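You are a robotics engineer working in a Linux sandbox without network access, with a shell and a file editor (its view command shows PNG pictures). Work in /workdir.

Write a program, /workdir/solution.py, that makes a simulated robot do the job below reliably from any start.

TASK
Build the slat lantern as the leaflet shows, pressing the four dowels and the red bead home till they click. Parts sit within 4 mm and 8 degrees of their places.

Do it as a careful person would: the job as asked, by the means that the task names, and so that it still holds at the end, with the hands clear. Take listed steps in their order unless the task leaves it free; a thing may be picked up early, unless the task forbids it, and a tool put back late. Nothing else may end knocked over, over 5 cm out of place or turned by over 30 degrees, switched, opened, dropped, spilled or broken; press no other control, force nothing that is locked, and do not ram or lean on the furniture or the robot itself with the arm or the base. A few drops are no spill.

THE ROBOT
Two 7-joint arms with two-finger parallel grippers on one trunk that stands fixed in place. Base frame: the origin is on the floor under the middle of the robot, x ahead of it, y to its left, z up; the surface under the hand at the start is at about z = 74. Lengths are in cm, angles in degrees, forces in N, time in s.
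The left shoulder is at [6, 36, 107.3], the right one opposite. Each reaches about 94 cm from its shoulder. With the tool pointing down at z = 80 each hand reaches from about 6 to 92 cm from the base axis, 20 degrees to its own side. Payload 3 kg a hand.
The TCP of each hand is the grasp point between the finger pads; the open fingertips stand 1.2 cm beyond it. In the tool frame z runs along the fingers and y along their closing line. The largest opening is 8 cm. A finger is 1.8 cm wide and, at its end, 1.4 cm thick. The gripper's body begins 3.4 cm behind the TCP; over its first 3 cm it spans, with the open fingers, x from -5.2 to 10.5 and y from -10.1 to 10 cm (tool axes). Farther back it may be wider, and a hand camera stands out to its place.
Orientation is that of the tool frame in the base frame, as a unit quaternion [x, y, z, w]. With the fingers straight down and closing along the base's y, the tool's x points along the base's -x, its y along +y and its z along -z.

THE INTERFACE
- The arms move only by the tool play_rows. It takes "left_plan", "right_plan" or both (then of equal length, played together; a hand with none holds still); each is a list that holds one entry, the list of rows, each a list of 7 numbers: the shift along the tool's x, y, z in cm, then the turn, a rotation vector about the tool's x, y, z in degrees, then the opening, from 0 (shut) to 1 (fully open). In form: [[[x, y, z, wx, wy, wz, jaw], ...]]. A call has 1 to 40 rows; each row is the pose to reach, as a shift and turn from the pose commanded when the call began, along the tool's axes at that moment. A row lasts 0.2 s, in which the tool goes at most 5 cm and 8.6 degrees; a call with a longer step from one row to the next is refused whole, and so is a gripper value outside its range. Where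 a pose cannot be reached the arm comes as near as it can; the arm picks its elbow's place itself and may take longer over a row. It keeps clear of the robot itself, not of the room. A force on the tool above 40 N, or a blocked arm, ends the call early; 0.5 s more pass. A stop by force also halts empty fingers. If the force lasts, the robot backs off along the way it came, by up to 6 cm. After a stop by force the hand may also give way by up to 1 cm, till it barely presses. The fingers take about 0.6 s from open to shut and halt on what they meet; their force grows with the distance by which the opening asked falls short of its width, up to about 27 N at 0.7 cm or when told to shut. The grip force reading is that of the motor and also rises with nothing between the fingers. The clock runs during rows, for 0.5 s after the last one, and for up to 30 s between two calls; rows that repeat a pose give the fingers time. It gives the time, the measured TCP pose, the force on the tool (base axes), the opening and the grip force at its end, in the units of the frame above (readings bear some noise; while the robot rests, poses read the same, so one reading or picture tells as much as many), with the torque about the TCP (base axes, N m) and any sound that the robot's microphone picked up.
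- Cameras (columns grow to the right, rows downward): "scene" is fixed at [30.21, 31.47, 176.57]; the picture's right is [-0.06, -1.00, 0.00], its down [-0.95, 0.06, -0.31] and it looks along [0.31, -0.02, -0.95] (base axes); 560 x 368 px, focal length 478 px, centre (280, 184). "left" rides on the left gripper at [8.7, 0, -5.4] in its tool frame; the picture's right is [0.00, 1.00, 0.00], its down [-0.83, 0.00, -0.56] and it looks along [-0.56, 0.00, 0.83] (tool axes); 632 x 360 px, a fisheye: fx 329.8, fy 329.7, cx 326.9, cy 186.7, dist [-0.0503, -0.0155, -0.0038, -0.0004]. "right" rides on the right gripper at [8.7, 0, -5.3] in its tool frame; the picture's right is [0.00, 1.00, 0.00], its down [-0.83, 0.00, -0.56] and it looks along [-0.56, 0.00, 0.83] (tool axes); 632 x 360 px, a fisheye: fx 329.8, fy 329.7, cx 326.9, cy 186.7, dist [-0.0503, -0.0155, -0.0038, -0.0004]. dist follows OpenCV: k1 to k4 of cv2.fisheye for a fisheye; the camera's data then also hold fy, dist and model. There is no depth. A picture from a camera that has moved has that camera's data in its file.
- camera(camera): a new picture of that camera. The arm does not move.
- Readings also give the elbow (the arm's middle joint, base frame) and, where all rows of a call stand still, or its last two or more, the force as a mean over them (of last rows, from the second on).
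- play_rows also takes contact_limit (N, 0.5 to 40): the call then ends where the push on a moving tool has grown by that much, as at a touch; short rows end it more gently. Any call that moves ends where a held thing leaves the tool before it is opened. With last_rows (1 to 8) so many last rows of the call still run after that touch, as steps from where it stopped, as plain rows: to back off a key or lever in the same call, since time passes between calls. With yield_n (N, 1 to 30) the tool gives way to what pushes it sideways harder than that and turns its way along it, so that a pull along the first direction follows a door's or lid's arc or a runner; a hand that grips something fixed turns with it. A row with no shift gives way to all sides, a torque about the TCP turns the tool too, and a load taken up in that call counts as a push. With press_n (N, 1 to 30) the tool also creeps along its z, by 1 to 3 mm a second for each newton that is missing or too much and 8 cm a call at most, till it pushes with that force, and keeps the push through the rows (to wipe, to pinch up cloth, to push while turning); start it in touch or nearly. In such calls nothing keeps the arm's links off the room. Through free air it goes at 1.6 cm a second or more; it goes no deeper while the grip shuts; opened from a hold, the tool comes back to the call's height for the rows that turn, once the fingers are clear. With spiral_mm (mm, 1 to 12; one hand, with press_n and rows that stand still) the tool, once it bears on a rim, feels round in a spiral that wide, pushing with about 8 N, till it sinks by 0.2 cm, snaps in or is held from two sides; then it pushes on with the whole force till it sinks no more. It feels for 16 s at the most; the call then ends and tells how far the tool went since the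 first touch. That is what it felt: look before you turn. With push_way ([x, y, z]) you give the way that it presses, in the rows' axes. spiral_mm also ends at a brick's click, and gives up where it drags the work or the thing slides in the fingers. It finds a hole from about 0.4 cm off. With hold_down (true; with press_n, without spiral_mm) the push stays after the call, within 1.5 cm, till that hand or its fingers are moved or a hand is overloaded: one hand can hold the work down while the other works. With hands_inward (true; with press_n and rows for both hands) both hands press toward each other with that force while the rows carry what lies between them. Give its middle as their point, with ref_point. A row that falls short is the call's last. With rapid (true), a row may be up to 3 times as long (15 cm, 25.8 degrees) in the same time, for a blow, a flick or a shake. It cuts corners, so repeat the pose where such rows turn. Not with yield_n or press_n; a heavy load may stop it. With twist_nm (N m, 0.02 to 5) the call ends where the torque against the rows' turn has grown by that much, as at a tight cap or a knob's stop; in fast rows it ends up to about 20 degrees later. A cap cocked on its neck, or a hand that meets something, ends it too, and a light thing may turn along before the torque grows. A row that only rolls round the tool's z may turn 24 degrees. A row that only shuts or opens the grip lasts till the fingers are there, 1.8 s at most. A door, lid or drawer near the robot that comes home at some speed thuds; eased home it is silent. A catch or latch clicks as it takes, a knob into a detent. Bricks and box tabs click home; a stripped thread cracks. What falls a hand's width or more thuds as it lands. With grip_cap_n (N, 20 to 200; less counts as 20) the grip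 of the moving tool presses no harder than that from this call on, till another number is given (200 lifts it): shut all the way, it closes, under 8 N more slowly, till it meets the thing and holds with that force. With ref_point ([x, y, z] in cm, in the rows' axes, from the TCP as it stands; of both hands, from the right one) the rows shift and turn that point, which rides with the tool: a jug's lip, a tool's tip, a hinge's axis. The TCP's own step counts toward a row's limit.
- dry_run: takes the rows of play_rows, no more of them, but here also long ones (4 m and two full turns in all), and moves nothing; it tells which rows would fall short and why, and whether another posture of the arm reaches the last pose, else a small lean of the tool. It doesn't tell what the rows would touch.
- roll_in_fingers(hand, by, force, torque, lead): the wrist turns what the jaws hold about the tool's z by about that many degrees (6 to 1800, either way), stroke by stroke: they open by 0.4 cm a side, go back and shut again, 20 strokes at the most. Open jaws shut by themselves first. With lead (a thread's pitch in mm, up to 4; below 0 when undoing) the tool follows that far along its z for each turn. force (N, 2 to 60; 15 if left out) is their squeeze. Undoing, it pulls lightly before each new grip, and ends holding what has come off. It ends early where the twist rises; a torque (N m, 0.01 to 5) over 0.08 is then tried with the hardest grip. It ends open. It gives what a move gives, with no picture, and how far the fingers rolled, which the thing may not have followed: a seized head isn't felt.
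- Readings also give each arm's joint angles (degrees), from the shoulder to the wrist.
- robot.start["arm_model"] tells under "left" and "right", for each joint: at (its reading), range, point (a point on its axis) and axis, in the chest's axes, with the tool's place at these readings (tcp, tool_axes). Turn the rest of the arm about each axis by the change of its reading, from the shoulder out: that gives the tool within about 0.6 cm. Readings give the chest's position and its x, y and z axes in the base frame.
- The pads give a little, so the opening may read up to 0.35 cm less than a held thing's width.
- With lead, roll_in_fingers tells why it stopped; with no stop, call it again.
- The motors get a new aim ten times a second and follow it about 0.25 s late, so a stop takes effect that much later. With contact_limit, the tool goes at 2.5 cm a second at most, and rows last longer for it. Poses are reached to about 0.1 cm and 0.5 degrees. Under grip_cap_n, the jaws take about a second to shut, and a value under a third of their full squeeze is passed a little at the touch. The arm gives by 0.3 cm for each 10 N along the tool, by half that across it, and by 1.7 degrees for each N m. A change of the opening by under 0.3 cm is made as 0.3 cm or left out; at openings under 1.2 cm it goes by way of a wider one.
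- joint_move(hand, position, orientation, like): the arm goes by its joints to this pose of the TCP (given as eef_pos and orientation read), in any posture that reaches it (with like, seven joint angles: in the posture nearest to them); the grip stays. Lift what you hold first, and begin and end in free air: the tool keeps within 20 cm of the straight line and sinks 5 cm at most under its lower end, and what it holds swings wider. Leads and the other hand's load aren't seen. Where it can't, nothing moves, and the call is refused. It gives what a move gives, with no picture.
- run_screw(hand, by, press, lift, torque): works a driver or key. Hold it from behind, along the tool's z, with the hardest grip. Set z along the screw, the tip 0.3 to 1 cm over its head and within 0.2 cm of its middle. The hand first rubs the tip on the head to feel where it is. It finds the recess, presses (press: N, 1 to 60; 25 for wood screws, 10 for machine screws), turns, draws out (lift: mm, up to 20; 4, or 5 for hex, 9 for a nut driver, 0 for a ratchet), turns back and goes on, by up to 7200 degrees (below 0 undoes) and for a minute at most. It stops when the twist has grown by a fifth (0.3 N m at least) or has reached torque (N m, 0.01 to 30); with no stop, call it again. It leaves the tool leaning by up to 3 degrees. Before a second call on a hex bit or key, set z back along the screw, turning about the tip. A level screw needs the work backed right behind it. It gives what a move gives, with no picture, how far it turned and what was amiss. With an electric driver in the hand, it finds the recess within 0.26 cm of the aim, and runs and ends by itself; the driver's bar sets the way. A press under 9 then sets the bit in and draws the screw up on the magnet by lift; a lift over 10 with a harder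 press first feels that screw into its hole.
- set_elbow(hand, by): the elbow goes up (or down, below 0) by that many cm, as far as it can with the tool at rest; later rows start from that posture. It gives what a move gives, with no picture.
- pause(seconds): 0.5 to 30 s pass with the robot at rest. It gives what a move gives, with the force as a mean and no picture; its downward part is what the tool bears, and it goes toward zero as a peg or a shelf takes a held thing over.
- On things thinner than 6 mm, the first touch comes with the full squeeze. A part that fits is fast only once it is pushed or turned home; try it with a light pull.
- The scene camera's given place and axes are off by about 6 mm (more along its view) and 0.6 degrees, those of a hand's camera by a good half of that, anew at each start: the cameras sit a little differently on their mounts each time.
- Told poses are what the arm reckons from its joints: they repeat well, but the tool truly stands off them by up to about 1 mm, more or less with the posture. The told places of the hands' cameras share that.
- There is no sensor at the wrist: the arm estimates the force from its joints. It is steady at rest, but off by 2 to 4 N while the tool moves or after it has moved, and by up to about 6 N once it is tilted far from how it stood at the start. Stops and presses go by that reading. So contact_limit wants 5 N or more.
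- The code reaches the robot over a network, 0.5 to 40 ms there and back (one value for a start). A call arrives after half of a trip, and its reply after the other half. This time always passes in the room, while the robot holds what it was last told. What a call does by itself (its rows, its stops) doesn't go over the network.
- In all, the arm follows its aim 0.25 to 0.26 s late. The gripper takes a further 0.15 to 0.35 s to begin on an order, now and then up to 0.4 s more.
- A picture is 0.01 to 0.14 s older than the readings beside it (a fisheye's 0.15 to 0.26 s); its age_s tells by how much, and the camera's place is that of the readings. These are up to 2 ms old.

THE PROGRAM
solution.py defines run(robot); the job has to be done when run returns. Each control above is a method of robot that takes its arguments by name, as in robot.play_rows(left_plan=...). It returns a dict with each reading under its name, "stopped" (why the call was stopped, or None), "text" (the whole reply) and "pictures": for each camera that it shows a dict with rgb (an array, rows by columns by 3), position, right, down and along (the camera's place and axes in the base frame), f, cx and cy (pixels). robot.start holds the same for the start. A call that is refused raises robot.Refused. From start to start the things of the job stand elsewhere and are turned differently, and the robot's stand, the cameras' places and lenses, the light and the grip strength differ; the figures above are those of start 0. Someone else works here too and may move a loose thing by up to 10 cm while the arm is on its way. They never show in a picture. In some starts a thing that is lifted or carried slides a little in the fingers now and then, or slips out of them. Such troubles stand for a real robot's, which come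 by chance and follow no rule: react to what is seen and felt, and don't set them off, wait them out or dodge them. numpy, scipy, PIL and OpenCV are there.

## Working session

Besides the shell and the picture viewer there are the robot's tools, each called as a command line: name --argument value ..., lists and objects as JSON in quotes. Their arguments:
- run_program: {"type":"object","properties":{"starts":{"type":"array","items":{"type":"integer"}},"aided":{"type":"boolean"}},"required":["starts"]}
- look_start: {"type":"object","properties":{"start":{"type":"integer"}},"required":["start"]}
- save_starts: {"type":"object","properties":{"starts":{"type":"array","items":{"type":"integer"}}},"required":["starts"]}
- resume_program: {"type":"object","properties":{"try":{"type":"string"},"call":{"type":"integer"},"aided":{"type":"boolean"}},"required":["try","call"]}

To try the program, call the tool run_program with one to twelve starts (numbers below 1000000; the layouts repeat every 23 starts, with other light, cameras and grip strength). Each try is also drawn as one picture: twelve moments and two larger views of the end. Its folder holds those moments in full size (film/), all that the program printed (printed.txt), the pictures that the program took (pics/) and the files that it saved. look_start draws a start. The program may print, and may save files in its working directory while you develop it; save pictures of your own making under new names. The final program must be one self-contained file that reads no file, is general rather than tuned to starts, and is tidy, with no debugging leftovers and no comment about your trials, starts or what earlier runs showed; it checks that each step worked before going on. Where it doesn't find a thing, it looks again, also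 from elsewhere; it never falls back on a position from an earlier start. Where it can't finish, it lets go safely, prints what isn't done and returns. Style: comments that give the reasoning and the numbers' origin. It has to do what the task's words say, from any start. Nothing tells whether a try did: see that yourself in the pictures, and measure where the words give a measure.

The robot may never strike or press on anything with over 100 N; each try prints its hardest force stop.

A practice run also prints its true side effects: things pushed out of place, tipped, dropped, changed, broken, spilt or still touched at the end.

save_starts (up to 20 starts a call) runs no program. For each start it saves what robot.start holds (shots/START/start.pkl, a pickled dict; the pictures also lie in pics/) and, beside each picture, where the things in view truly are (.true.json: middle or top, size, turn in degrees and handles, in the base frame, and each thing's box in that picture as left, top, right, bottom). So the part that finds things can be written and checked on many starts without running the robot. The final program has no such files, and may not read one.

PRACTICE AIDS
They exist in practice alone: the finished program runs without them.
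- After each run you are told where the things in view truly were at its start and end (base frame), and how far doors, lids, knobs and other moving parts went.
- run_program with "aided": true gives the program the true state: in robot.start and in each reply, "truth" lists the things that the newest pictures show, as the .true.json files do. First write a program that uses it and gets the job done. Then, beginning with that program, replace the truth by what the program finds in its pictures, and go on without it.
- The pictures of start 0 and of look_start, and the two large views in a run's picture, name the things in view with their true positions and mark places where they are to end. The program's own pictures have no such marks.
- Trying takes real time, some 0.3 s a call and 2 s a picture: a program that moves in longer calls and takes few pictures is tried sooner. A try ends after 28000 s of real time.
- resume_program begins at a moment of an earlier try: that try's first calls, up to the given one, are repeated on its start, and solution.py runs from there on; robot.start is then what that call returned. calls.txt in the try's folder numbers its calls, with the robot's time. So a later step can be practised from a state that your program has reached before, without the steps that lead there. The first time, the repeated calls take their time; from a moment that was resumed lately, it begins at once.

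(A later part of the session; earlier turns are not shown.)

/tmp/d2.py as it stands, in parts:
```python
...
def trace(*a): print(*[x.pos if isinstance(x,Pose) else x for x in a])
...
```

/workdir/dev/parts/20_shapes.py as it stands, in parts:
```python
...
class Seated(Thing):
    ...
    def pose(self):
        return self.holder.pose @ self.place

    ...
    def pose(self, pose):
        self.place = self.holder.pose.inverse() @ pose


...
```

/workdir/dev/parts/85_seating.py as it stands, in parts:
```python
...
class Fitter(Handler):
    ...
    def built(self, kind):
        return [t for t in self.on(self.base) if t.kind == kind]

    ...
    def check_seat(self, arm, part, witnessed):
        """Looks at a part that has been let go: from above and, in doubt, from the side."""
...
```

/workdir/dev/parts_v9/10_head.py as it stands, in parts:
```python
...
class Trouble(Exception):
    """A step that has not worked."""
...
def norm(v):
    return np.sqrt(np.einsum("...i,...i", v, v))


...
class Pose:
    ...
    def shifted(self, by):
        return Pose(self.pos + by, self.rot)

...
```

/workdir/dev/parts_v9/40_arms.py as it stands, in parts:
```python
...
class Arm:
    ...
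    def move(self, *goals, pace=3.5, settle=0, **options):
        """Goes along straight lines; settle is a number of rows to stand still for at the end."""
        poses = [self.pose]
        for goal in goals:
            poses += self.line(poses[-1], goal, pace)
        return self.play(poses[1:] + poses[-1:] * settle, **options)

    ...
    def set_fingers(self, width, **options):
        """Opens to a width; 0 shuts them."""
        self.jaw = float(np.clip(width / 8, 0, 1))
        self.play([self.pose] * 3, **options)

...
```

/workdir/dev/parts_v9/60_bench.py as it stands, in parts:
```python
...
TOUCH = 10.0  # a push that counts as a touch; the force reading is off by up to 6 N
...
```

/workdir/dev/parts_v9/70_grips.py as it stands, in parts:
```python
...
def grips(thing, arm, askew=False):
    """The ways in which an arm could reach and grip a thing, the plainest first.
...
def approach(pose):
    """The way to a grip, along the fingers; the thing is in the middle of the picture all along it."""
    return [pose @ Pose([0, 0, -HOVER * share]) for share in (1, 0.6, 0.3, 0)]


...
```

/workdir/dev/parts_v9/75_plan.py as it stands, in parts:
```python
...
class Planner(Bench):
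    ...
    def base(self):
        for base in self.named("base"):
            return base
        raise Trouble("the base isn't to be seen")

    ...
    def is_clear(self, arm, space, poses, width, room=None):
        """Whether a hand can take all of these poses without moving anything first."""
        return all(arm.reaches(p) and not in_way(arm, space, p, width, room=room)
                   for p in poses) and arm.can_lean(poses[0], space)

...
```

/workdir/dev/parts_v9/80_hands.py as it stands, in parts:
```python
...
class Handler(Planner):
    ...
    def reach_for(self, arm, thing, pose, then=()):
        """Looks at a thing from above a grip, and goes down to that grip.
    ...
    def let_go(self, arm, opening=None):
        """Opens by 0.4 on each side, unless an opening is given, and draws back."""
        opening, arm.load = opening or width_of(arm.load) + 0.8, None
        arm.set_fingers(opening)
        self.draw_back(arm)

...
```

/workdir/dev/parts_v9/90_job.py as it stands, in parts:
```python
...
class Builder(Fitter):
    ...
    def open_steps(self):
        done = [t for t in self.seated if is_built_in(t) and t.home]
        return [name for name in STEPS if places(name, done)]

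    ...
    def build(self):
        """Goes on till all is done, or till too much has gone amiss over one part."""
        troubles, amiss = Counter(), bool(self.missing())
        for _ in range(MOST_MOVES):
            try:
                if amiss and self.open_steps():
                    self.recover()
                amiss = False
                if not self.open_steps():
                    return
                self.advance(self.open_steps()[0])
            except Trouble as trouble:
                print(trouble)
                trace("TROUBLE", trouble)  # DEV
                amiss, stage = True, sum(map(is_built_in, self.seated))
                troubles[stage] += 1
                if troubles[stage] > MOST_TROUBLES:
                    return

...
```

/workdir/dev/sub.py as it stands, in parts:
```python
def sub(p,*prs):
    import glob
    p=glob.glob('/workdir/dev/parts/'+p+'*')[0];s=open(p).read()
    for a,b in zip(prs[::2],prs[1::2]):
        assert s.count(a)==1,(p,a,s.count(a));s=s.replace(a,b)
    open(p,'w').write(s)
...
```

```bash
cd /workdir/dev; cat parts/70_grips.py parts/75_plan.py
```

```text
# ---------------------------------------------------------------------------------------------
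# Grips and places
# ---------------------------------------------------------------------------------------------
# How high over a standing thing's foot the fingertips stay. They have to clear the ring (tea light),
# the plate (roof) and the knob (bead). The smooth shade is taken as deep as the gripper's body allows.
FLOORS = {"slat": 0.3, "light": 0.8, "shade": 3.0, "dowel": 7.6, "roof": 0.9, "bead": 0.45}
PRESSED = ("dowel", "bead")
FRAIL = ("light", "shade")  # thin plastic and glass get the softest grip that there is
PAD = 0.45  # the point of the pads, beyond the TCP, that is put on the thing's axis
HOVER = 6.5  # a hand looks from this high over its grip; a whole slat is in view from there
ACROSS = np.array([0.0, 1.0, 0.0])  # the closing line, in the tool frame

Grip = namedtuple("Grip", "cost pose opening pitch offset skew")


def width_of(load):
    """How wide a load is between the fingers."""
    if load.kind == "slat":
        return SLAT_WIDE if abs(load.pose.rot[1, 1]) > 0.7 else SLAT_HIGH
    return 2 * (KNOB_RADIUS if load.kind == "roof" else load.high[0])


def pinch(spot, yaw, pitch, lean=0.0, opening=0.0):
    """The tool's pose with the pads over a spot and the lowest corner of the fingertips level with it."""
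    pose = tool(spot, yaw, pitch) @ Pose(rot=turn("x", lean))
    return pose.lifted(np.abs(pose.rot[2]) @ [0.9, opening / 2 + 1.4, TIP - PAD]) @ Pose([0, 0, -PAD])


def grip_spots(thing, bearing):
    """Where the fingertips may go on a thing, by their offset from its middle; and the hand's yaws."""
    if thing.kind != "slat" and thing.pose.tilt < 8:
        spots = {0: thing.pose.outward(UP * FLOORS[thing.kind])}
        if thing.kind == "shade":  # a higher grip keeps the hand over more of what stands around
            spots[2] = spots[0] + 1.2 * UP
        if thing.kind == "light":  # by its plastic flame it can be fetched from 0.8 farther away
            spots[4] = thing.pose.outward(UP * (LIGHT_HIGH + 0.3)) - 0.25 * turn("z", bearing)[:, 0]
        return spots, bearing + np.arange(0, 360, 15)
    x, y, z = thing.pose.rot.T
    if thing.kind == "slat":
        along, across, depth = x, y if abs(y[2]) < 0.7 else z, SLAT_HIGH / 2 - FLOORS["slat"]
    else:
        along, across, depth = z, cross(UP, z), min(thing.high[0] - 0.18, 0.6)
    offsets = {"shade": (0, -1, 1, -2, 2), "light": (-0.85,), "roof": (0,), "bead": (0,)}.get(
        thing.kind, (0, -1, 1, -2, 2, -3, 3, -4, 4, -4.7, 4.7))
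    return {d: thing.middle + d * along - depth * UP for d in offsets}, heading(across) + np.array([90, -90])


def grips(thing, arm, askew=False):
    """The ways in which an arm could reach and grip a thing, the plainest first.

    A pitch about the closing line adds reach and takes the hand away from what stands beside the
    thing; so does a grip off a slat's middle. In a tight corner the closing line may also be askew
    or lean, for the pads turn a slat square as they shut.
    """
    bearing, found = heading(thing.pose.pos - arm.shoulder), []
    spots, yaws = grip_spots(thing, bearing)
    width = width_of(held(thing, tool(thing.middle, yaws[0])))
    slants = itertools.product((0, -15, 15, -30, 30, -40, 40), (0, -6, 6, -12, 12)) if askew else [(0, 0)]
    for (skew, lean), yaw, offset, pitch in itertools.product(slants, yaws, spots, (0, *range(-44, 45, 8))):
        if abs(offset) + abs(skew) / 25 > 6:  # the pads would wedge the slat's end out
            continue
        slopes = np.abs(np.tan(np.radians([skew, lean])))
        span = width * np.hypot(1, slopes[0]) + slopes @ [1.8, 1.2]
        pose = pinch(spots[offset], yaw + skew, pitch, lean, span + 0.8)
        if arm.reaches(pose):
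            cost = abs(pitch) / 12 + 0.8 * abs(offset) + abs(wrap(yaw - bearing)) / 70
            cost += abs(skew) / 10 + abs(lean) / 4 + max(0, 2 - arm.spare(pose)) / 2
            found += [Grip(cost + extra, pose, span + 2 * gap, pitch, offset, skew)
                      for gap, extra in ([(0.4, 0)] if askew else [(0.75, 0), (0.4, 0.4), (0.25, 1.5)])]
    return sorted(found, key=lambda grip: grip.cost)


# A push on a slat: a spot on its side or in a hole and a direction, in its own frame, and the longest
# stroke. Pushed in the middle it goes straight; pushed near an end it turns, by 25 degrees at the most.
Push = namedtuple("Push", "spot way longest in_hole", defaults=[False])
HOOK_DEEP, HOOK_GAP = 0.7, 0.3  # how far under the top the fingertips go, and how far behind the side


def pushes(slat):
    half_long, half_wide, top = slat.high
    kinds = ((0, 0, 12), (0, -25, 12), (0, 25, 12), (-4.5, 0, 3.5), (4.5, 0, 3.5))
    across = [Push(np.array([x, -side * half_wide, top]), side * turn("z", swerve)[:, 1], longest)
              for x, swerve, longest in kinds for side in (1, -1)]
    return across + [Push(np.array([-side * half_long, 0, top]), np.array([side, 0, 0]), 12) for side in (1, -1)]


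def pulls(slat):
    """Pushes by a hole, for a slat that has no room for a finger beside it."""
    ways = (((1, 0, 0), 12), ((0, 1, 0), 3.5), ((0, -1, 0), 3.5))
    return [Push(np.array([side * HOLE, 0, slat.high[2]]), side * np.array(way), longest, True)
            for way, longest in ways for side in (1, -1)]


def pushed(slat, push, length):
    """The slat after a stroke. With even friction it turns about a point 2.8 beyond its middle."""
    x = push.spot[0]
    if x == 0 or push.way[1] == 0:
        return slat.at(slat.pose @ Pose(push.way * length))
    pivot = np.array([-2.8 * np.sign(x), 0, 0])
    angle = np.degrees(np.arctan(push.way[1] * length / (x - pivot[0])))
    return slat.at(slat.pose @ Pose(pivot, turn("z", angle)) @ Pose(-pivot))


def hooks(slat, arm, push):
    """The ways to put the shut fingertips just behind the spot of a push, the plainest first.

    The hand is 20 cm wide along its closing line but thin across it, so that it gets behind a slat
    that lies too near to the wall to be gripped.
    """
    edges = np.array(list(itertools.product((-0.9, 0.9), (-1.4, 1.4), np.linspace(-1, TIP, 23))))
    inward = slat.pose.rot @ np.round(push.way)
    found = []
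    for yaw, pitch in itertools.product(range(0, 360, 15), range(-40, 41, 8)):
        hand = tool((0, 0, 0), heading(inward) + yaw, pitch)
        points = hand.outward(edges)
        lowest = points[:, 2].min()
        points = points[points[:, 2] <= lowest + HOOK_DEEP + 0.05]
        ahead = points @ inward
        bearing = points[ahead > ahead.max() - 0.02].mean(0)  # a corner, or the middle of a face
        pose = hand.shifted(slat.pose.outward(push.spot) - HOOK_GAP * inward - [*bearing[:2], lowest + HOOK_DEEP])
        if arm.reaches(pose):
            cost = abs(pitch) / 12 + (yaw % 90 > 0) * 3 + abs(wrap(heading(inward) + yaw)) / 140
            found.append(Grip(cost, pose, 0.0, pitch, yaw, 0))
    return sorted(found, key=lambda grip: grip.cost)


def claws(slat, arm, push):
    """The ways to put a corner of the shut fingertips just over a hole, the plainest first.

    The corner dips in by 0.15 cm. That takes the slat along, as mere friction would not, provided
    that both of the flat edges that rise from the corner trail behind it.
    """
    way, found = slat.pose.rot @ push.way, []
    for yaw, pitch, lean in itertools.product(range(0, 360, 15), (16, 24, 32, -16, -24, -32, -40), (12, -12)):
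        hand = tool((0, 0, 0), heading(way) + yaw, pitch) @ Pose(rot=turn("x", lean))
        low = -np.sign(hand.rot[2, :2])
        corner = hand.outward([*(low * [0.9, 1.4]), TIP])
        pose = hand.shifted(slat.pose.outward(push.spot) + 0.15 * way + 0.25 * UP - corner)
        if min(low * (way @ hand.rot[:, :2])) > -0.15 and arm.reaches(pose):
            found.append(Grip(abs(abs(pitch) - 22) / 8, pose, 0.0, pitch, yaw, 0))
    return sorted(found, key=lambda grip: grip.cost)


def held(thing, pose, width=None):
    """The thing in the frame of the tool that grips it: the pads turn it square and draw it to their middle.

    Its top is toward the wrist where it has a choice, and a round thing's y axis is laid along the
    closing line. The width, if given, tells by which faces a slat is held.
    """
    own = pose.inverse() @ thing.pose
    x, y, z = own.rot.T
    if thing.kind == "slat":
        flat = abs(y[1]) > abs(z[1]) if width is None else width > (SLAT_WIDE + SLAT_HIGH) / 2 - 0.06
        face = y if flat else z
    else:
        face = unit(ACROSS - z * z[1])
    own = Pose([0, 0, PAD], from_vector(swing(face * np.sign(face[1]), ACROSS))) @ own.shifted([0, 0, -PAD])
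    own = own.shifted(-ACROSS * own.outward(thing.centre)[1])
    if thing.kind in REVERSIBLE and own.rot[2, 2] > 0.14:
        own = thing.at(own).turned(OVER).pose
    if thing.is_round:
        own = frame(own.pos, own.rot[:, 2], cross(ACROSS, own.rot[:, 2]))
    # Of these two only the lower part is looked for: their tops lie in the hand's shadow, unless the
    # tea light hangs by its flame.
    foot = {"light": [(0, LIGHT_RADIUS - 0.1), (0.1, LIGHT_RADIUS)], "bead": BEAD_FOOT}.get(thing.kind)
    if foot and own.inward([0, 0, PAD])[2] < LIGHT_HIGH + 0.6:
        radius, high = foot[-1][1], {"light": LIGHT_HIGH, "bead": BEAD_HIGH}[thing.kind]
        lower = Round(foot + [(high / 2, radius)], LOOKS[thing.name][0])
        return Thing(thing.name, own, [lower, post(radius, high / 2, high)])
    return Thing(thing.name, own)


def approach(pose):
    """The way to a grip, along the fingers; the thing is in the middle of the picture all along it."""
    return [pose @ Pose([0, 0, -HOVER * share]) for share in (1, 0.6, 0.3, 0)]


def lift_off(thing, pose):
    """Where the hand rises to from a grip: straight up, a dowel till it is out of its hole."""
    return pose.lifted(2.8 if thing.kind == "dowel" else 1.0)


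def places(name, done):
    """Where the next part of this name may go, in the base's frame; done lists the parts there."""
    kind, top = name.split()[-1], BASE_HIGH
    if kind == "dowel":
        spots = [standing(x, y, 0, top - DOWEL_SUNK) for x in (-HOLE, HOLE) for y in (-HOLE, HOLE)]
    elif kind == "slat":
        # The lowest pair lies along the base's grain, each further one across the one before.
        layer = LAYERS.index(name.split()[0])
        spots = [standing(0, 0, 90 * layer, top + layer * SLAT_HIGH) @ Pose([0, y, 0]) for y in (-HOLE, HOLE)]
    else:
        top += {"roof": len(LAYERS) * SLAT_HIGH, "bead": len(LAYERS) * SLAT_HIGH + KNOB_TOP}.get(kind, 0)
        spots = [standing(0, 0, 0, top)]
    return [s for s in spots if not any(t.name == name and norm(t.place.pos - s.pos) < 3 for t in done)]


DOWEL_TOP = BASE_HIGH - DOWEL_SUNK + DOWEL_LONG


def entry(name):
    """How high over the base's foot a part is when it begins to engage, and when it is let go.

    A slat is let go on the dowels as soon as the inner finger comes to the shade's rim.
    """
    kind, seat = name.split()[-1], places(name, [])[0].pos[2]
    if kind == "slat":
        return DOWEL_TOP, BASE_HIGH + SHADE_HIGH
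    return {"light": BASE_HIGH + RING_HIGH, "shade": BASE_HIGH + FLAME_TOP, "dowel": BASE_HIGH,
            "roof": DOWEL_TOP, "bead": seat + PIN_TOP - KNOB_TOP}[kind], seat
# ---------------------------------------------------------------------------------------------
# Planning
# ---------------------------------------------------------------------------------------------
# A way to get at a thing. Its action is to "build" it in (the goal is a place on the base), to "shift"
# it (to a pose on the table) or to "push" it (by a stroke); blockers have to be moved first.
Option = namedtuple("Option", "cost arm thing action grip goal blockers")


def aim_height(name):
    """How high over the base's foot a part is lined up: still clear of it, should it slide."""
    return entry(name)[0] + slide_of(name) + 0.5


def rests_for(thing):
    """How a thing may be put down, the best first, each with a cost.

    One grip turns a thing by a quarter at the most, about the closing line. So a slat that has
    fallen on its side is first stood on end, and then laid flat by its other faces. With a thing
    as low as the bead, the table leaves the hand no room for a full quarter.
    """
    upright = thing.stands or isinstance(thing, Seated)
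    rests = [(UPRIGHT, 5)] if upright or thing.kind != "dowel" else []
    if not upright:
        rests += {"slat": [(ON_END, 8)], "light": [(TIPPED, 8)], "bead": [(TIPPED, 8)]}.get(thing.kind, [])
        rests += [(ON_SIDE, 30)] if thing.kind not in ("roof", "shade") else []
    return rests


def is_built_in(thing):
    return isinstance(thing, Seated) and thing.holder.kind == "base"


def room_for(option):
    """The room that the hand takes for an option."""
    poses = [option.grip.pose]
    if option.action == "push":
        push, length = option.goal
        poses += [poses[0].shifted(option.thing.pose.rot @ push.way * length * share) for share in (0.5, 1)]
    return [HAND.at(pose) for pose in poses]


def up_to_free(options):
    """The options up to the first that nothing is in the way of."""
    for option in options:
        yield option
        if not option.blockers:
            return


class Planner(Bench):
    """Chooses grips, places and what to move first."""

    @property
    def base(self):
        for base in self.named("base"):
            return base
        raise Trouble("the base isn't to be seen")

    def lantern(self):
        """The room that the finished lantern takes."""
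        return Thing("lantern", self.base.pose, [block(SLAT_LONG, SLAT_LONG, DOWEL_TOP)])

    def is_fresh(self, grip):
        """Whether a grip is unlike those that have failed."""
        return not any(norm(grip.pose.pos - pose.pos) < 0.8
                       and norm(to_vector(pose.rot.T @ grip.pose.rot)) < 10 for pose in self.failed)

    def movable(self, things):
        return all(t in self.things and t.kind in FLOORS and not is_built_in(t) for t in things)

    def blockers(self, arm, space, poses, width):
        """The parts in the way of these poses, or None if something is that can't be moved."""
        found = set()
        for pose in poses:
            found |= in_way(arm, space, pose, width)
            if arm.spare(pose) < -0.5 or not self.movable(found):
                return None
        return found

    def is_clear(self, arm, space, poses, width, room=None):
        """Whether a hand can take all of these poses without moving anything first."""
        return all(arm.reaches(p) and not in_way(arm, space, p, width, room=room)
                   for p in poses) and arm.can_lean(poses[0], space)

    @staticmethod
    def ends(arm, load, spot):
        """The load's poses that suit a spot, each with the tool's pose; the easiest for the wrist first."""
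        ends = [(spot @ t, spot @ t @ load.pose.inverse()) for t in turns_of(load)]
        return sorted(ends, key=lambda end: abs(arm.roll(end[1]) + ROLL_MIDDLE))

    def best_place(self, arm, load, room=None):
        """The place on the lantern, turned as suits the hand, where a load can go; or None."""
        space, opening = self.space(), width_of(load) + 0.8
        heights = (entry(load.name)[1], aim_height(load.name))
        spots = [self.base.pose @ place for place in places(load.name, self.on(self.base))]
        # The far places come first, so that the hand never has to lean over what it has built.
        for spot in sorted(spots, key=lambda spot: -norm(spot.pos - arm.shoulder)):
            for pose, end in self.ends(arm, load, spot):
                poses = [end.lifted(TABLE + z - spot.pos[2]) for z in heights]
                if self.is_clear(arm, space, poses, opening, room):
                    return self.base.pose.inverse() @ pose
        return None

    def spots(self, thing, rest, waiting=()):
        """Poses on the table where a thing would be easy for the left hand to take, the best first.

        Best are those in the middle of the front but back from its edge, with room for a finger all round,
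        and apart from the options that are waiting for the room. To right a thing the hand has to lean far over, so what
        isn't upright is kept apart from what is tall.
        """
        space = self.space(without=[thing], also=[self.lantern()])
        others = [t for t in self.things if t is not thing]
        parts, found = Space(others, [hand for option in waiting for hand in room_for(option)]), []
        if rest is UPRIGHT:
            apart = [t for t in others if t in self.loose and not t.stands and thing.high[2] > 3]
        else:
            apart = [t for t in others if t.kind in ("base", "shade")]
        apart += [option.thing for option in waiting]
        yaws = (0, 90, 180, 270) if rest is not UPRIGHT else (0,) if thing.is_round else (0, 90)
        for x, y, yaw in itertools.product(np.arange(3, 30, 1.5), np.arange(-69, -8, 1.5), yaws):
            laid = thing.laid(self.room.corner.outward([x, y, 0]), turn("z", yaw) @ rest)
            on_table = self.room.on_table(laid.pose.outward(laid.bounds), 0.6).all()
            if on_table and not parts.touched(laid, 1.2):
                cost = abs(x - 10) + 6 * max(0, 8 - x) + abs(y + 40) / 2 + yaw % 180 / 12
                cost += 30 * len(parts.touched(laid, 2.4))
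                cost += sum(4 * max(0, 22 - norm(laid.middle - t.middle)) for t in apart)
                found.append((cost + 100 * (norm(laid.middle - thing.middle) < 6), laid))
        ranked = (laid for _, laid in sorted(found, key=lambda f: f[0]))
        easy = (laid.pose for laid in ranked if rest is not UPRIGHT or any(
            self.blockers(self.left, space, approach(g.pose), g.opening) == set()
            for g in grips(laid, self.left)[:18] if g.cost < 3))
        yield from itertools.islice(easy, 40 if rest is UPRIGHT else 160)

    def free_spot(self, arm, load, spots):
        """The first of the spots, turned as suits the hand, where it can put the load down; or None."""
        space, opening = self.space(also=self.other(arm).resting_body()), width_of(load) + 0.8
        for spot in spots:
            for pose, end in self.ends(arm, load, spot):
                # Where the fingertips would meet the table first, the load is let go a little over it.
                short = TABLE + 0.2 - arm.finger_pair(end, opening).lowest
                poses = approach(end.lifted(max(short, 0)))[::-1] + [end.lifted(3)]
                if short < 0.8 and self.is_clear(arm, space, poses, opening):
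                    return pose
        return None

    def grip_options(self, thing, arm, goal_for, action, extra=0, askew=False):
        """The options by a grip; goal_for tells where the thing can go when it is held in some way."""
        space, goals, tried = self.space(also=self.other(arm).resting_body()), {}, []
        for grip in grips(thing, arm, askew):
            poor = thing.kind not in PRESSED and (abs(grip.offset) > 2 or grip.cost > 7)
            poor |= thing.kind != "dowel" and thing.pose.tilt > 30
            if not self.is_fresh(grip) or action == "build" and poor:
                continue
            poses = approach(grip.pose)[::-1] + [lift_off(thing, grip.pose)]
            blockers = self.blockers(arm, space, poses, grip.opening)
            if blockers is None or thing in blockers or any(b <= blockers for b in tried):
                continue
            load = held(thing, grip.pose)
            if askew and space.touched(load.at(grip.pose @ load.pose), 0.05) - {thing, self.room.table}:
                continue  # as the pads turn the slat square, it would knock its neighbour away
            key = (*np.round(load.pose.pos * 4), *np.round(load.pose.rot.ravel() * 20))
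            if key not in goals:
                goals[key] = goal_for(load)
            if goals[key] and arm.can_lean(grip.pose, space):
                tried.append(blockers)
                yield Option(grip.cost + extra, arm, thing, action, grip, goals[key], blockers)

    def build_options(self, thing, arm):
        return self.grip_options(thing, arm, lambda load: self.best_place(arm, load), "build")

    def shift_options(self, thing, arm, waiting, rest, extra, askew=False):
        spots = lru_cache(lambda: list(self.spots(thing, rest, waiting)))
        return self.grip_options(thing, arm, lambda load: self.free_spot(arm, load, spots()), "shift", extra, askew)

    def sweep(self, slat, push):
        """The lengths of a push that a slat has room for, each with the parts that it would meet."""
        rest, swept = self.space(without=[slat], also=[self.lantern()]), set()
        beside = rest.touched(slat, 0.4)  # these it may brush along
        for length in np.arange(1.5, push.longest + 0.1, 1):
            end = pushed(slat, push, length)
            swept = swept | rest.touched(end, 0.4) - beside | rest.touched(end, -0.2)
            if not self.movable(swept) or not self.room.on_table(end.pose.outward(0.7 * end.bounds)).all():
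                return
            yield length, swept

    def freeing(self, slat, arm, push):
        """The lengths of a push that take a slat to where it can be gripped, each with the parts in the way."""
        rest, tried = self.space(without=[slat], also=[self.lantern()]), []
        for length, swept in self.sweep(slat, push):
            end = pushed(slat, push, length)
            # A slat may not go quite as reckoned, so a grip has to be free a little earlier, too.
            earlier = pushed(slat, push, length - 0.6).pose @ end.pose.inverse()
            for grip in [g for g in grips(end, arm) if g.cost < 7 and g.opening > SLAT_WIDE + 0.6][:80]:
                poses = [grip.pose, earlier @ grip.pose, approach(grip.pose)[0]]
                blockers = self.blockers(arm, rest, poses, grip.opening)
                if blockers is not None and not any(b <= swept | blockers for b in tried):
                    tried.append(swept | blockers)
                    yield length, swept | blockers
            if any(b <= swept for b in tried):
                return

    def push_options(self, slat, arm, push, strokes):
        """The options for a push, by strokes that are given with the parts in their way."""
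        space, rest = (self.space(without=ones, also=self.other(arm).resting_body()) for ones in ([], [slat]))
        way = slat.pose.rot @ push.way
        if push.in_hole and not self.room.on_table(slat.pose.outward(push.spot), 0.5):
            return
        checked = ((hook, self.blockers(arm, space, approach(hook.pose)[::-1], 0))
                   for hook in (claws if push.in_hole else hooks)(slat, arm, push) if self.is_fresh(hook))
        starts = list(itertools.islice((c for c in checked if c[1] is not None and slat not in c[1]), 20))
        for length, in_front in strokes if starts else ():
            for hook, above in starts:
                poses = [hook.pose.shifted(way * d) for d in np.arange(length + HOOK_GAP, 0, -1.5)]
                along = self.blockers(arm, rest, poses + approach(poses[0])[:-1], 0)
                if along is not None and all(arm.reaches(p) for p in poses):
                    yield Option(5 + hook.cost + length / 4, arm, slat, "push", hook, (push, length),
                                 in_front | above | along)
                    if above | along <= in_front:
                        break

    def searches(self, things, build, awkward, waiting):
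        """Groups of searches for options, from the plain ones to the awkward ones, if these are wanted."""
        def by_strokes(kinds):
            return [itertools.chain(*(self.push_options(t, arm, push, self.freeing(t, arm, push)) for push in kinds(t)))
                    for t in loose if t.kind == "slat" and t.stands for arm in arms]

        arms, loose = (self.left, self.right), [t for t in things if self.movable([t])]
        yield [self.build_options(t, self.left) for t in things if build]
        yield [self.build_options(t, self.right) for t in things if t.kind == "dowel" and build]
        for rank, arm in itertools.product(range(3), arms):
            yield [self.shift_options(t, arm, waiting, *rest) for t in loose for rest in rests_for(t)[rank:rank + 1]]
        yield by_strokes(pushes)
        if awkward:
            yield by_strokes(pulls)
            for arm in arms:
                yield [self.shift_options(t, arm, waiting, *rest, askew=True) for t in loose if t.kind == "slat"
                       for rest in rests_for(t)[::2]]

    def options(self, things, build, awkward, waiting):
        """The options for some things, the best first. The plain ones spare the search for others."""
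        found = []
        for group in self.searches(things, build, awkward, waiting):
            found += [option for search in group for option in up_to_free(search)]
            if any(not option.blockers for option in found):
                break
        return sorted(found, key=lambda option: option.cost + 8 * len(option.blockers))

    def first_move(self, things, build, awkward=False, waiting=(), known=None):
        """What to do first in order to get at one of the things, or None.

        waiting are the options that wait for these to be moved; known keeps the options found.
        """
        known = {} if known is None else known
        key = (tuple(things), build)
        if key not in known:
            known[key] = self.options(things, build, awkward, waiting)
        for option in known[key]:
            if not option.blockers:
                return option
            if option.blockers & {o.thing for o in waiting} or len(waiting) >= 3:
                continue
            moves = [self.first_move([b], False, awkward, (*waiting, option), known) for b in option.blockers]
            if all(moves):
                return min(moves, key=lambda move: move.cost)
        return None

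    def detour(self, thing):
        """A push, of a slat or of one beside it, that frees nothing yet but opens a way to do so; or else
        the one that brings a slat most toward the open middle of the front; or None."""
        near = [t for t in self.loose if t.kind == "slat" and t.stands and thing.distance(t.skin()).min() < 3]
        middle, best, most = self.room.corner.outward([10, -25, 0]), None, 0.5
        for kinds, slat, arm in itertools.product((pushes, pulls), near, (self.left, self.right)):
            for push in kinds(slat):
                options = self.push_options(slat, arm, push, list(self.sweep(slat, push)))
                for option in [o for o in options if not o.blockers]:
                    before, after = slat.pose, pushed(slat, *option.goal).pose
                    slat.pose = after
                    leads_on = option.goal[1] in (3.5, 7.5) and self.first_move([thing], True)
                    slat.pose = before
                    if leads_on:
                        return option
                    gain = norm(before.pos - middle) - norm(after.pos - middle)
                    if gain > most:
                        best, most = option, gain
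        return best

    def hemmed_in(self, thing):
        """Whether a part lies so near to the base that the growing lantern would bar every grip."""
        if norm(thing.pose.pos - self.base.pose.pos) > 20 or thing.kind not in ("slat", "roof", "bead"):
            return False
        space = self.space(without=self.seated, also=[self.lantern()])
        return all(self.blockers(self.left, space, approach(g.pose), g.opening) is None
                   for g in grips(thing, self.left) if g.cost < 5)
```

```bash
cd /workdir/dev; cat >> parts/85_seating.py <<'E'

    def centre_roof(self):
        """The roof has 0.25 of play, and is dragged along as the bead feels for its pin. If it is off
        by half of what is allowed, it is taken by the bead and shifted back."""
        def off():
            return (roof.pose.pos - self.base.pose.pos) * [1, 1, 0]

        arm, (roof,), (bead,) = self.left, self.built("roof"), self.built("bead")
        space = self.space(arm, without=[bead])
        clear = (g for g in grips(bead, arm) if self.is_clear(arm, space, approach(g.pose), g.opening))
        trace("roof off", off())  # DEV
        for grip in itertools.islice(clear, 1) if norm(off()) > 0.2 else ():
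            arm.set_fingers(grip.opening)
            self.reach_for(arm, bead, grip.pose)
            arm.set_fingers(0)
            arm.move(arm.pose.shifted(-off()), pace=0.1, settle=2, contact_limit=TOUCH)
            self.let_go(arm, grip.opening)
            self.check_seat(arm, bead, False)
            trace("roof off", off())  # DEV
        if norm(off()) > 0.3:
            raise Trouble("the roof sits off the middle")
E
python3 - <<'E'
from sub import *
sub('90','''                if not self.open_steps():
                    return
                self.advance''','''                if not self.open_steps():
                    return self.centre_roof()
                self.advance''')
E
cd /workdir; dev/resume.sh 033_start159 464; cat dev/mvload.py dev/mvrun.py dev/mvwhy.py; cat runs/033_start156/printed.txt; ls runs/033_start156/state*
```

```text
2766 solution.py
runs/033_start159/state0464.pkl
from why import *
from top import top
def mv(tag):
    s=int(tag.split('_')[1]);P=setup(s);L,S=pickle.load(open(f'/workdir/dev/exp/mv_{tag}.pkl','rb'))
    P.loose=[Thing(n,Pose(p,r)) for n,p,r in L];P.seated=[Seated(n,P.named(h)[0],Pose(p,r)) for n,h,p,r in S];return P
if __name__=='__main__':
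    ims=[]
    for g in sys.argv[1:]:
        im=top(mv(g),6);cv2.putText(im,g,(45,30),0,.8,(0,0,0),2);ims.append(im)
    sheet(ims,3,rot=False)
from mvload import *
for g in sys.argv[1:]:
    P=mv(g);print(g,end=' ')
    for k in range(int(os.environ.get('N',8))):
        log=[];t0=time.time()
        if not P.open_steps(): break
        try: act(P,P.open_steps()[0],log)
        except Trouble: print(log[-1],f'{time.time()-t0:.0f}s',end=' ');break
        print(log[-1]+(f'({time.time()-t0:.0f}s)' if time.time()-t0>6 else ''),end=' ',flush=True)
    print(flush=True)
from mvload import *
from collections import Counter
P=mv(sys.argv[1]);name=sys.argv[2];xy=np.array(eval(sys.argv[3]));t=min(P.named(name),key=lambda t:norm(t.pose.pos[:2]-xy));A=P.left;sp=P.space()
for push in pulls(t)+(pushes(t) if sys.argv[4:] else []):
    H=(claws if push.in_hole else hooks)(t,A,push);ok=[h for h in H if P.blockers(A,sp,approach(h.pose),0) is not None]
    sw=list(P.sweep(t,push));fr=list(P.freeing(t,A,push))
    c=Counter(x.split(':')[0] for h in H for x in parts(P,A,sp,h.pose,0))
    print('hole' if push.in_hole else 'side',t.pose.outward(push.spot)[:2].round(1),(t.pose.rot@push.way)[:2].round(1),'hooks',len(H),len(ok),'sweep',len(sw) and sw[-1][0],'freeing',[(float(l),[b.name for b in B]) for l,B in fr][:3],'opts',[[b.name for b in o.blockers] for o in P.push_options(t,A,push,fr)][:3], '' if ok else c.most_common(3))
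the left hand was stopped on its way (stopped in row 10 (left hand): the held thing left the tool; the commanded pose is now the measured one)
there is no way to get at the dowel
there is no free way for the left hand
the orange slat isn't where it was
there is no way to get at the dowel
there is no way to get at the dowel
there is no way to get at the dowel
there is no way to get at the dowel
there is no way to get at the dowel
there is no way to get at the dowel
Not done: dowel, red slat, orange slat, yellow slat, green slat, blue slat, roof, bead
runs/033_start156/state0025.pkl
runs/033_start156/state0040.pkl
runs/033_start156/state0055.pkl
runs/033_start156/state0072.pkl
runs/033_start156/state0097.pkl
runs/033_start156/state0125.pkl
runs/033_start156/state0159.pkl
runs/033_start156/state0185.pkl
runs/033_start156/state0195.pkl
runs/033_start156/state0205.pkl
runs/033_start156/state0214.pkl
runs/033_start156/state0231.pkl
runs/033_start156/state0250.pkl
runs/033_start156/state0277.pkl
runs/033_start156/state0288.pkl
runs/033_start156/state0311.pkl
runs/033_start156/state0333.pkl
runs/033_start156/state0356.pkl
runs/033_start156/state0378.pkl
runs/033_start156/state0401.pkl
```

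resume_program --try "033_start159" --call 464

```text
start 159: the program ran to its end; ended at 1073 s after 27 calls; force stops 0; side effects: none; picture: runs/036_start159/film.png
truly, at the start (base frame, cm): lantern base middle [73.0, 15.8, 75.5], turned -86.0 degrees; battery tea light middle [61.4, 15.1, 75.7], turned -69.0 degrees; cut bottle shade middle [65.4, -0.7, 77.3], turned -14.0 degrees; red slat middle [60.2, 42.3, 74.7], turned 1.0 degrees; red slat middle [83.7, 48.4, 74.7], turned -8.0 degrees; orange slat middle [58.0, 23.3, 74.7], turned 21.0 degrees; orange slat middle [75.9, 32.4, 74.7], turned 3.0 degrees; yellow slat middle [67.3, 47.7, 74.7], turned -9.0 degrees; yellow slat middle [74.9, 36.9, 74.7], turned -4.0 degrees; green slat middle [62.0, 38.0, 74.7], turned -2.0 degrees; green slat middle [87.8, 42.9, 74.7], turned -5.0 degrees; blue slat middle [60.7, 32.4, 74.7], turned -3.0 degrees; blue slat middle [76.2, 27.0, 74.7], turned -6.0 degrees; lantern roof middle [88.8, -13.6, 75.8], turned 94.0 degrees; dowel middle [79.5, -0.5, 79.5], turned 180.0 degrees; dowel middle [79.5, -4.5, 79.5], turned 180.0 degrees
truly, at the end (base frame, cm): lantern base middle [72.9, 15.9, 75.5], turned -86.0 degrees; cut bottle shade middle [73.0, 15.8, 79.7], turned 7.0 degrees; red slat middle [77.2, 16.1, 77.1], turned -86.0 degrees; red slat middle [68.6, 15.6, 77.1], turned -86.0 degrees; orange slat middle [72.7, 20.1, 78.6], turned 4.0 degrees; orange slat middle [73.2, 11.5, 78.6], turned 4.0 degrees; yellow slat middle [68.7, 15.5, 80.1], turned -86.0 degrees; yellow slat middle [77.2, 16.1, 80.1], turned -86.0 degrees; green slat middle [73.3, 11.5, 81.6], turned 4.0 degrees; green slat middle [72.7, 20.1, 81.6],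 turned 4.0 degrees; blue slat middle [77.3, 16.2, 83.1], turned -85.0 degrees; blue slat middle [68.7, 15.5, 83.1], turned -86.0 degrees; lantern roof middle [73.1, 16.0, 85.7], turned 94.0 degrees; dowel middle [68.4, 19.9, 80.1], turned -167.0 degrees; dowel middle [69.0, 11.3, 80.1], turned -161.0 degrees; dowel middle [77.0, 20.4, 80.1], turned -146.0 degrees
The lantern is built.
```

```bash
cd /workdir; sed 's/stopped in row \([0-9]*\).*as the tool got/STOP/' runs/036_start159/trace.txt | cut -c1-170; echo; sed -n '/^\[97\]/,$p' runs/033_start156/trace.txt | sed 's/stopped in row \([0-9]*\).*as the tool got/STOP/' | grep -v "travel\|refit\|press" | cut -c1-200 | head -70
```

```text
[464] ===== bead : build bead left [66.87 25.82 74.  ] 4 0 3.50 (0.00,0.00,12.50 r[  -0.   -0. -105.])
[467] travel left 2 None [66.47 25.96 82.18] [ -1.1  31.7  10.2 115.9  -8.8  29.4  -9.5] [ 29.51  34.99 129.9 ]
[468] refit bead 1.00 [-0.07  0.1   0.  ] 0.00
[469] down None [-0.   -0.01  0.02] [-0.5 -0.4  1.1] [  0.4  40.4   8.3 113.1 -10.3  23.1  -8.6]
[470] gripped bead 2.01 [-0.5 -0.4  1. ] (0.10,0.00,1.73 r[   0.  -175.7    0. ])
[471] lifted None 1.98 [-1.   0.3 -0.7]
[472] travel left 12 None [73.13 15.9  90.88] [ 9.2 34.9  8.8 94.3 -7.3 47.  10.3] [ 30.31  30.8  128.48]
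[473] lantern 0.63 [-0.07  0.07  0.  ] -0.39 
[473] sits roof 0.82 [ 0.07 -0.05 -0.02] (-0.06,-0.06,9.96 r[ -0.2  -0.2 -89.6]) top [-0.06 -0.05 13.56]
[473] load bead 1.00 (0.03,0.05,0.00 r[0. 0. 0.])
[473] aim [-0.13 -0.08  0.01] [ 0.03 -0.2  -0.47] [ 9.2 34.9  8.8 94.3 -7.3 47.  10.3]
[475] lower STOP [0.03 0.   0.4 ] [0.4 0.4 2. ] 1.98
[478] lantern 0.54 [0.01 0.01 0.  ] 0.11 
[478] sits roof 0.76 [ 0.05  0.17 -0.01] (0.12,-0.12,9.95 r[ -0.   -0.2 -89.9]) top [ 0.11 -0.11 13.55]
[478] sits bead 0.95 [0.12 0.11 0.11] (0.10,-0.13,12.61 r[  -0.   -0. -105.]) top [ 0.1  -0.13 14.71]
[480] travel left 3 None [73.17 16.09 98.4 ] [ 8.6 31.9 10.  86.5 -6.  62.3  5.1] [ 29.08  31.09 129.8 ]
[481] refit base 0.61 [-0.02 -0.01  0.  ] -0.05
[482] down None [-0.05 -0.04 -0.03] [-0.8  0.1  0.7] [ 9.  36.2  9.4 89.4 -6.8 55.1  5.7]
[483] lower STOP [ 0.05 -0.06  0.52] [-0.1  1.3  2.1] 0.00
[484] press None False [ 0.04 -0.03  0.06] [-0.17 -0.44 -0.35] [-1.  -0.4  5.5] 0.00
[485] press None False [ 0.06 -0.02  0.05] [-0.45  0.06  0.12] [-1.2  0.4  8.5] 0.00
[486] press None True [ 0.02 -0.04 -0.06] [ 0.08 -0.24  0.12] [-0.9 -0.2 11.9] 0.00
[487] eased [ 0.03 -0.04 -0.05] [-1.3  1.1  4. ]
[490] lantern 0.59 [ 0.02 -0.    0.  ] 0.00 
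[490] sits roof 0.85 [ 0.02 -0.01 -0.02] (0.10,-0.14,9.93 r[  0.    0.  -89.9]) top [ 0.1  -0.14 13.53]
[490] sits bead 0.82 [-0.03  0.01  0.  ] (0.13,-0.08,12.55 r[0. 0. 0.]) top [ 0.13 -0.08 14.65]
[490] roof off [0.13 0.11 0.  ]

[97] lantern 0.92 [-0.14 -0.01  0.  ] 0.06 [ 0.26 -0.04 -0.27  0.26 -0.17  0.24]
[97] sits dowel 0.82 [0.02 0.01 0.  ] (-4.24,-4.32,0.95 r[   0.5   -0.4 -105. ]) top [-4.34 -4.32 11.15]
[97] ===== dowel : build dowel left [79.5  -8.56 74.4 ] 28 0 2.30 (4.30,-4.30,0.95 r[  -0.   -0. -105.])
[102] down None [-0.04 -0.01 -0.02] [ 0.8 -0.8  0.8] [ 16.4  68.7  23.7  57.9 -20.4  30.3 -10.6]
[103] gripped dowel 0.76 [ 0.8 -0.9  0.8] (4.06,0.00,8.10 r[   0.  -151.9    0. ])
[104] lifted None 0.76 [-0.5  0.9  0.3]
[109] lantern 0.79 [ 0.14 -0.04  0.  ] 0.20 [-0.   -0.2  -0.15 -0.13 -0.01  0.18]
[109] load dowel 0.78 (0.16,-0.04,-0.12 r[-0.1 -0.5 -0. ])
[109] aim [-0.02  0.01  0.09] [0.27 0.28 0.29] [  0.9  40.8  11.3 101.2 -17.9  11.4   8.7]
[111] lower STOP [0.04 0.   0.89] [-0.6 -0.9 -2.7] 0.76
[121] eased [-0.05 -0.02 -0.08] [ 0.1  1.  -2.4]
[125] lantern 0.78 [-0.06  0.01  0.  ] 0.29 [-0.03 -0.25 -0.14 -0.21  0.1   0.01]
[125] sits dowel 0.73 [0.03 0.   0.  ] (4.31,-4.40,0.95 r[  -0.4   -0.8 -105. ]) top [ 4.29 -4.27 11.15]
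[125] ===== dowel : build dowel left [79.55 -4.51 74.4 ] 20 0 2.30 (-4.30,4.30,0.95 r[  -0.   -0. -105.])
[130] down None [-0.06 -0.03 -0.02] [-0.2  1.4  0.4] [ 16.   65.7  20.4  58.9 -18.1  39.1 -10. ]
[131] gripped dowel 0.76 [0.4 1.5 0. ] (2.91,0.00,8.54 r[   0.  -160.1    0. ])
[132] lifted None 0.76 [-0.4  0.5  1.6]
[133] TROUBLE the left hand was stopped on its way (stopped in row 10 (left hand): the held thing left the tool; the commanded pose is now the measured one)
[139] posture [ -3.3  10.2   5.7 113.3  -1.4  56.6   3.1] [-2.94  0.15  3.04 -0.13 -0.56  0.06  0.37] [ 19.7  36.  137. ]
[159] sits dowel 0.00 [0. 0. 0.] (-4.30,4.30,0.95 r[0. 0. 0.]) top [-4.3   4.3  11.15]
[159] sits dowel 0.00 [0.25 0.08 0.06] (4.38,4.11,1.01 r[ 0.7 -0.  -0. ]) top [ 4.37  3.99 11.2 ]
[159] anyhow dowel [(0.42, array([73.43,  5.37, 74.4 ]), 90, True), (0.45, array([73.43,  5.37, 74.4 ]), 90, True)]
[159] missing dowel (77.91,2.92,74.40 r[ 53.3 -89.8 -89.8]) 90.00
[159] ===== dowel : build dowel left [79.58 -0.54 74.4 ] 12 0 2.30 (-4.30,4.30,0.95 r[  -0.   -0. -105.])
[163] down None [-0.06 -0.    0.06] [-0.7  0.1  0.5] [23.4 63.   5.2 57.7 -6.2 47.8  2.7]
[164] gripped dowel 0.78 [-0.7  0.8  2. ] (1.69,0.00,8.86 r[   0.  -168.2    0. ])
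[165] lifted None 0.78 [-0.1 -1.6  1.2]
[170] lantern 0.90 [0.02 0.   0.  ] -0.12 [-0.05 -0.01 -0.17  0.26  0.22  0.29]
[170] load dowel 0.70 (-0.09,0.00,0.02 r[-0.   0.3  0. ])
[170] aim [-0.01  0.01 -0.09] [-0.07 -0.68  0.03] [ 18.9  33.9   2.4 104.6  -4.8  30.3   9.5]
[172] lower STOP [-0.   -0.03  1.24] [-0.6  0.2 -0.1] 0.78
[181] eased [ 0.08 -0.03  0.13] [ 1.   0.2 -2.3]
[185] lantern 0.85 [-0.02  0.01  0.  ] 0.07 [-0.01 -0.31  0.   -0.13  0.09  0.03]
[185] sits dowel 0.75 [-0.   -0.02  0.  ] (-4.28,4.40,0.95 r[   1.1    0.7 -105. ]) top [-4.35  4.21 11.15]
[185] ===== dowel : push blue slat left [66.92  2.54 74.  ] 0 270 0.00 (Push(spot=array([ 0. , -0.9,  1.5]), way=array([-0.,  1.,  0.]), longest=12, in_hole=False), np.float64(1.5))
[191] down None [ 0.08  0.03 -0.02] [ 0.9 -0.7  3. ] [28.8 53.1  2.1 85.  -2.3 42.1 31.1]
[192] pushed None 1.50 1.50 [-1.6 -1.3  0.5]
[195] ===== dowel : push blue slat left [66.96  4.03 74.  ] -24 75 0.00 (Push(spot=array([-4.3,  0. ,  1.5]), way=array([0, 1, 0]), longest=3.5, in_hole=True), np.float64(3.5))
[200] down None [ 0.04  0.05 -0.02] [-0.6 -0.5  0. ] [   1.4   47.6   21.4  109.8  -66.4    2.6 -119.5]
[201] lower STOP [ 0.   -0.03  0.56] [-0.6 -1.3  0.4] 0.00
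[202] pushed None 3.50 3.47 [0.2 0.4 0. ]
[205] ===== dowel : push blue slat left [66.88  5.54 74.  ] -24 75 0.00 (Push(spot=array([-4.3,  0. ,  1.5]), way=array([0, 1, 0]), longest=3.5, in_hole=True), np.float64(3.5))
[209] down None [ 0.02  0.02 -0.  ] [-0.2  0.1  0.5] [  -2.5   47.4   23.5  111.6  -66.8    2.2 -123.4]
[210] lower STOP [0.01 0.01 0.54] [ 0.5 -1.3  1.2] 0.00
[211] pushed None 3.50 3.46 [ 0.2 -0.9  1. ]
[214] TROUBLE there is no way to get at the dowel
[222] gone red slat [61.64 43.37 74.  ]
[222] gone red slat [79.98 50.1  74.  ]
[222] gone orange slat [61.53 27.49 74.  ]
[222] gone yellow slat [62.67 48.64 74.  ]
[222] gone yellow slat [76.05 37.48 74.  ]
[222] gone green slat [76.25 43.63 74.  ]
[222] gone green slat [60.97 37.78 74.  ]
[222] gone blue slat [60.74 20.79 74.  ]
[222] gone dowel [77.91  2.92 74.4 ]
[222] sits dowel 0.00 [0. 0. 0.] (4.30,4.30,0.95 r[ 0.  0. -0.]) top [ 4.3   4.3  11.15]
[222] anyhow red slat []
[222] missing red slat None None
[222] anyhow red slat []
[222] missing red slat None None
[222] anyhow orange slat []
[222] missing orange slat None None
[222] anyhow yellow slat []
[222] missing yellow slat None None
[222] anyhow yellow slat []
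[222] missing yellow slat None None
[222] anyhow green slat []
[222] missing green slat None None
[222] anyhow green slat []
[222] missing green slat None None
```

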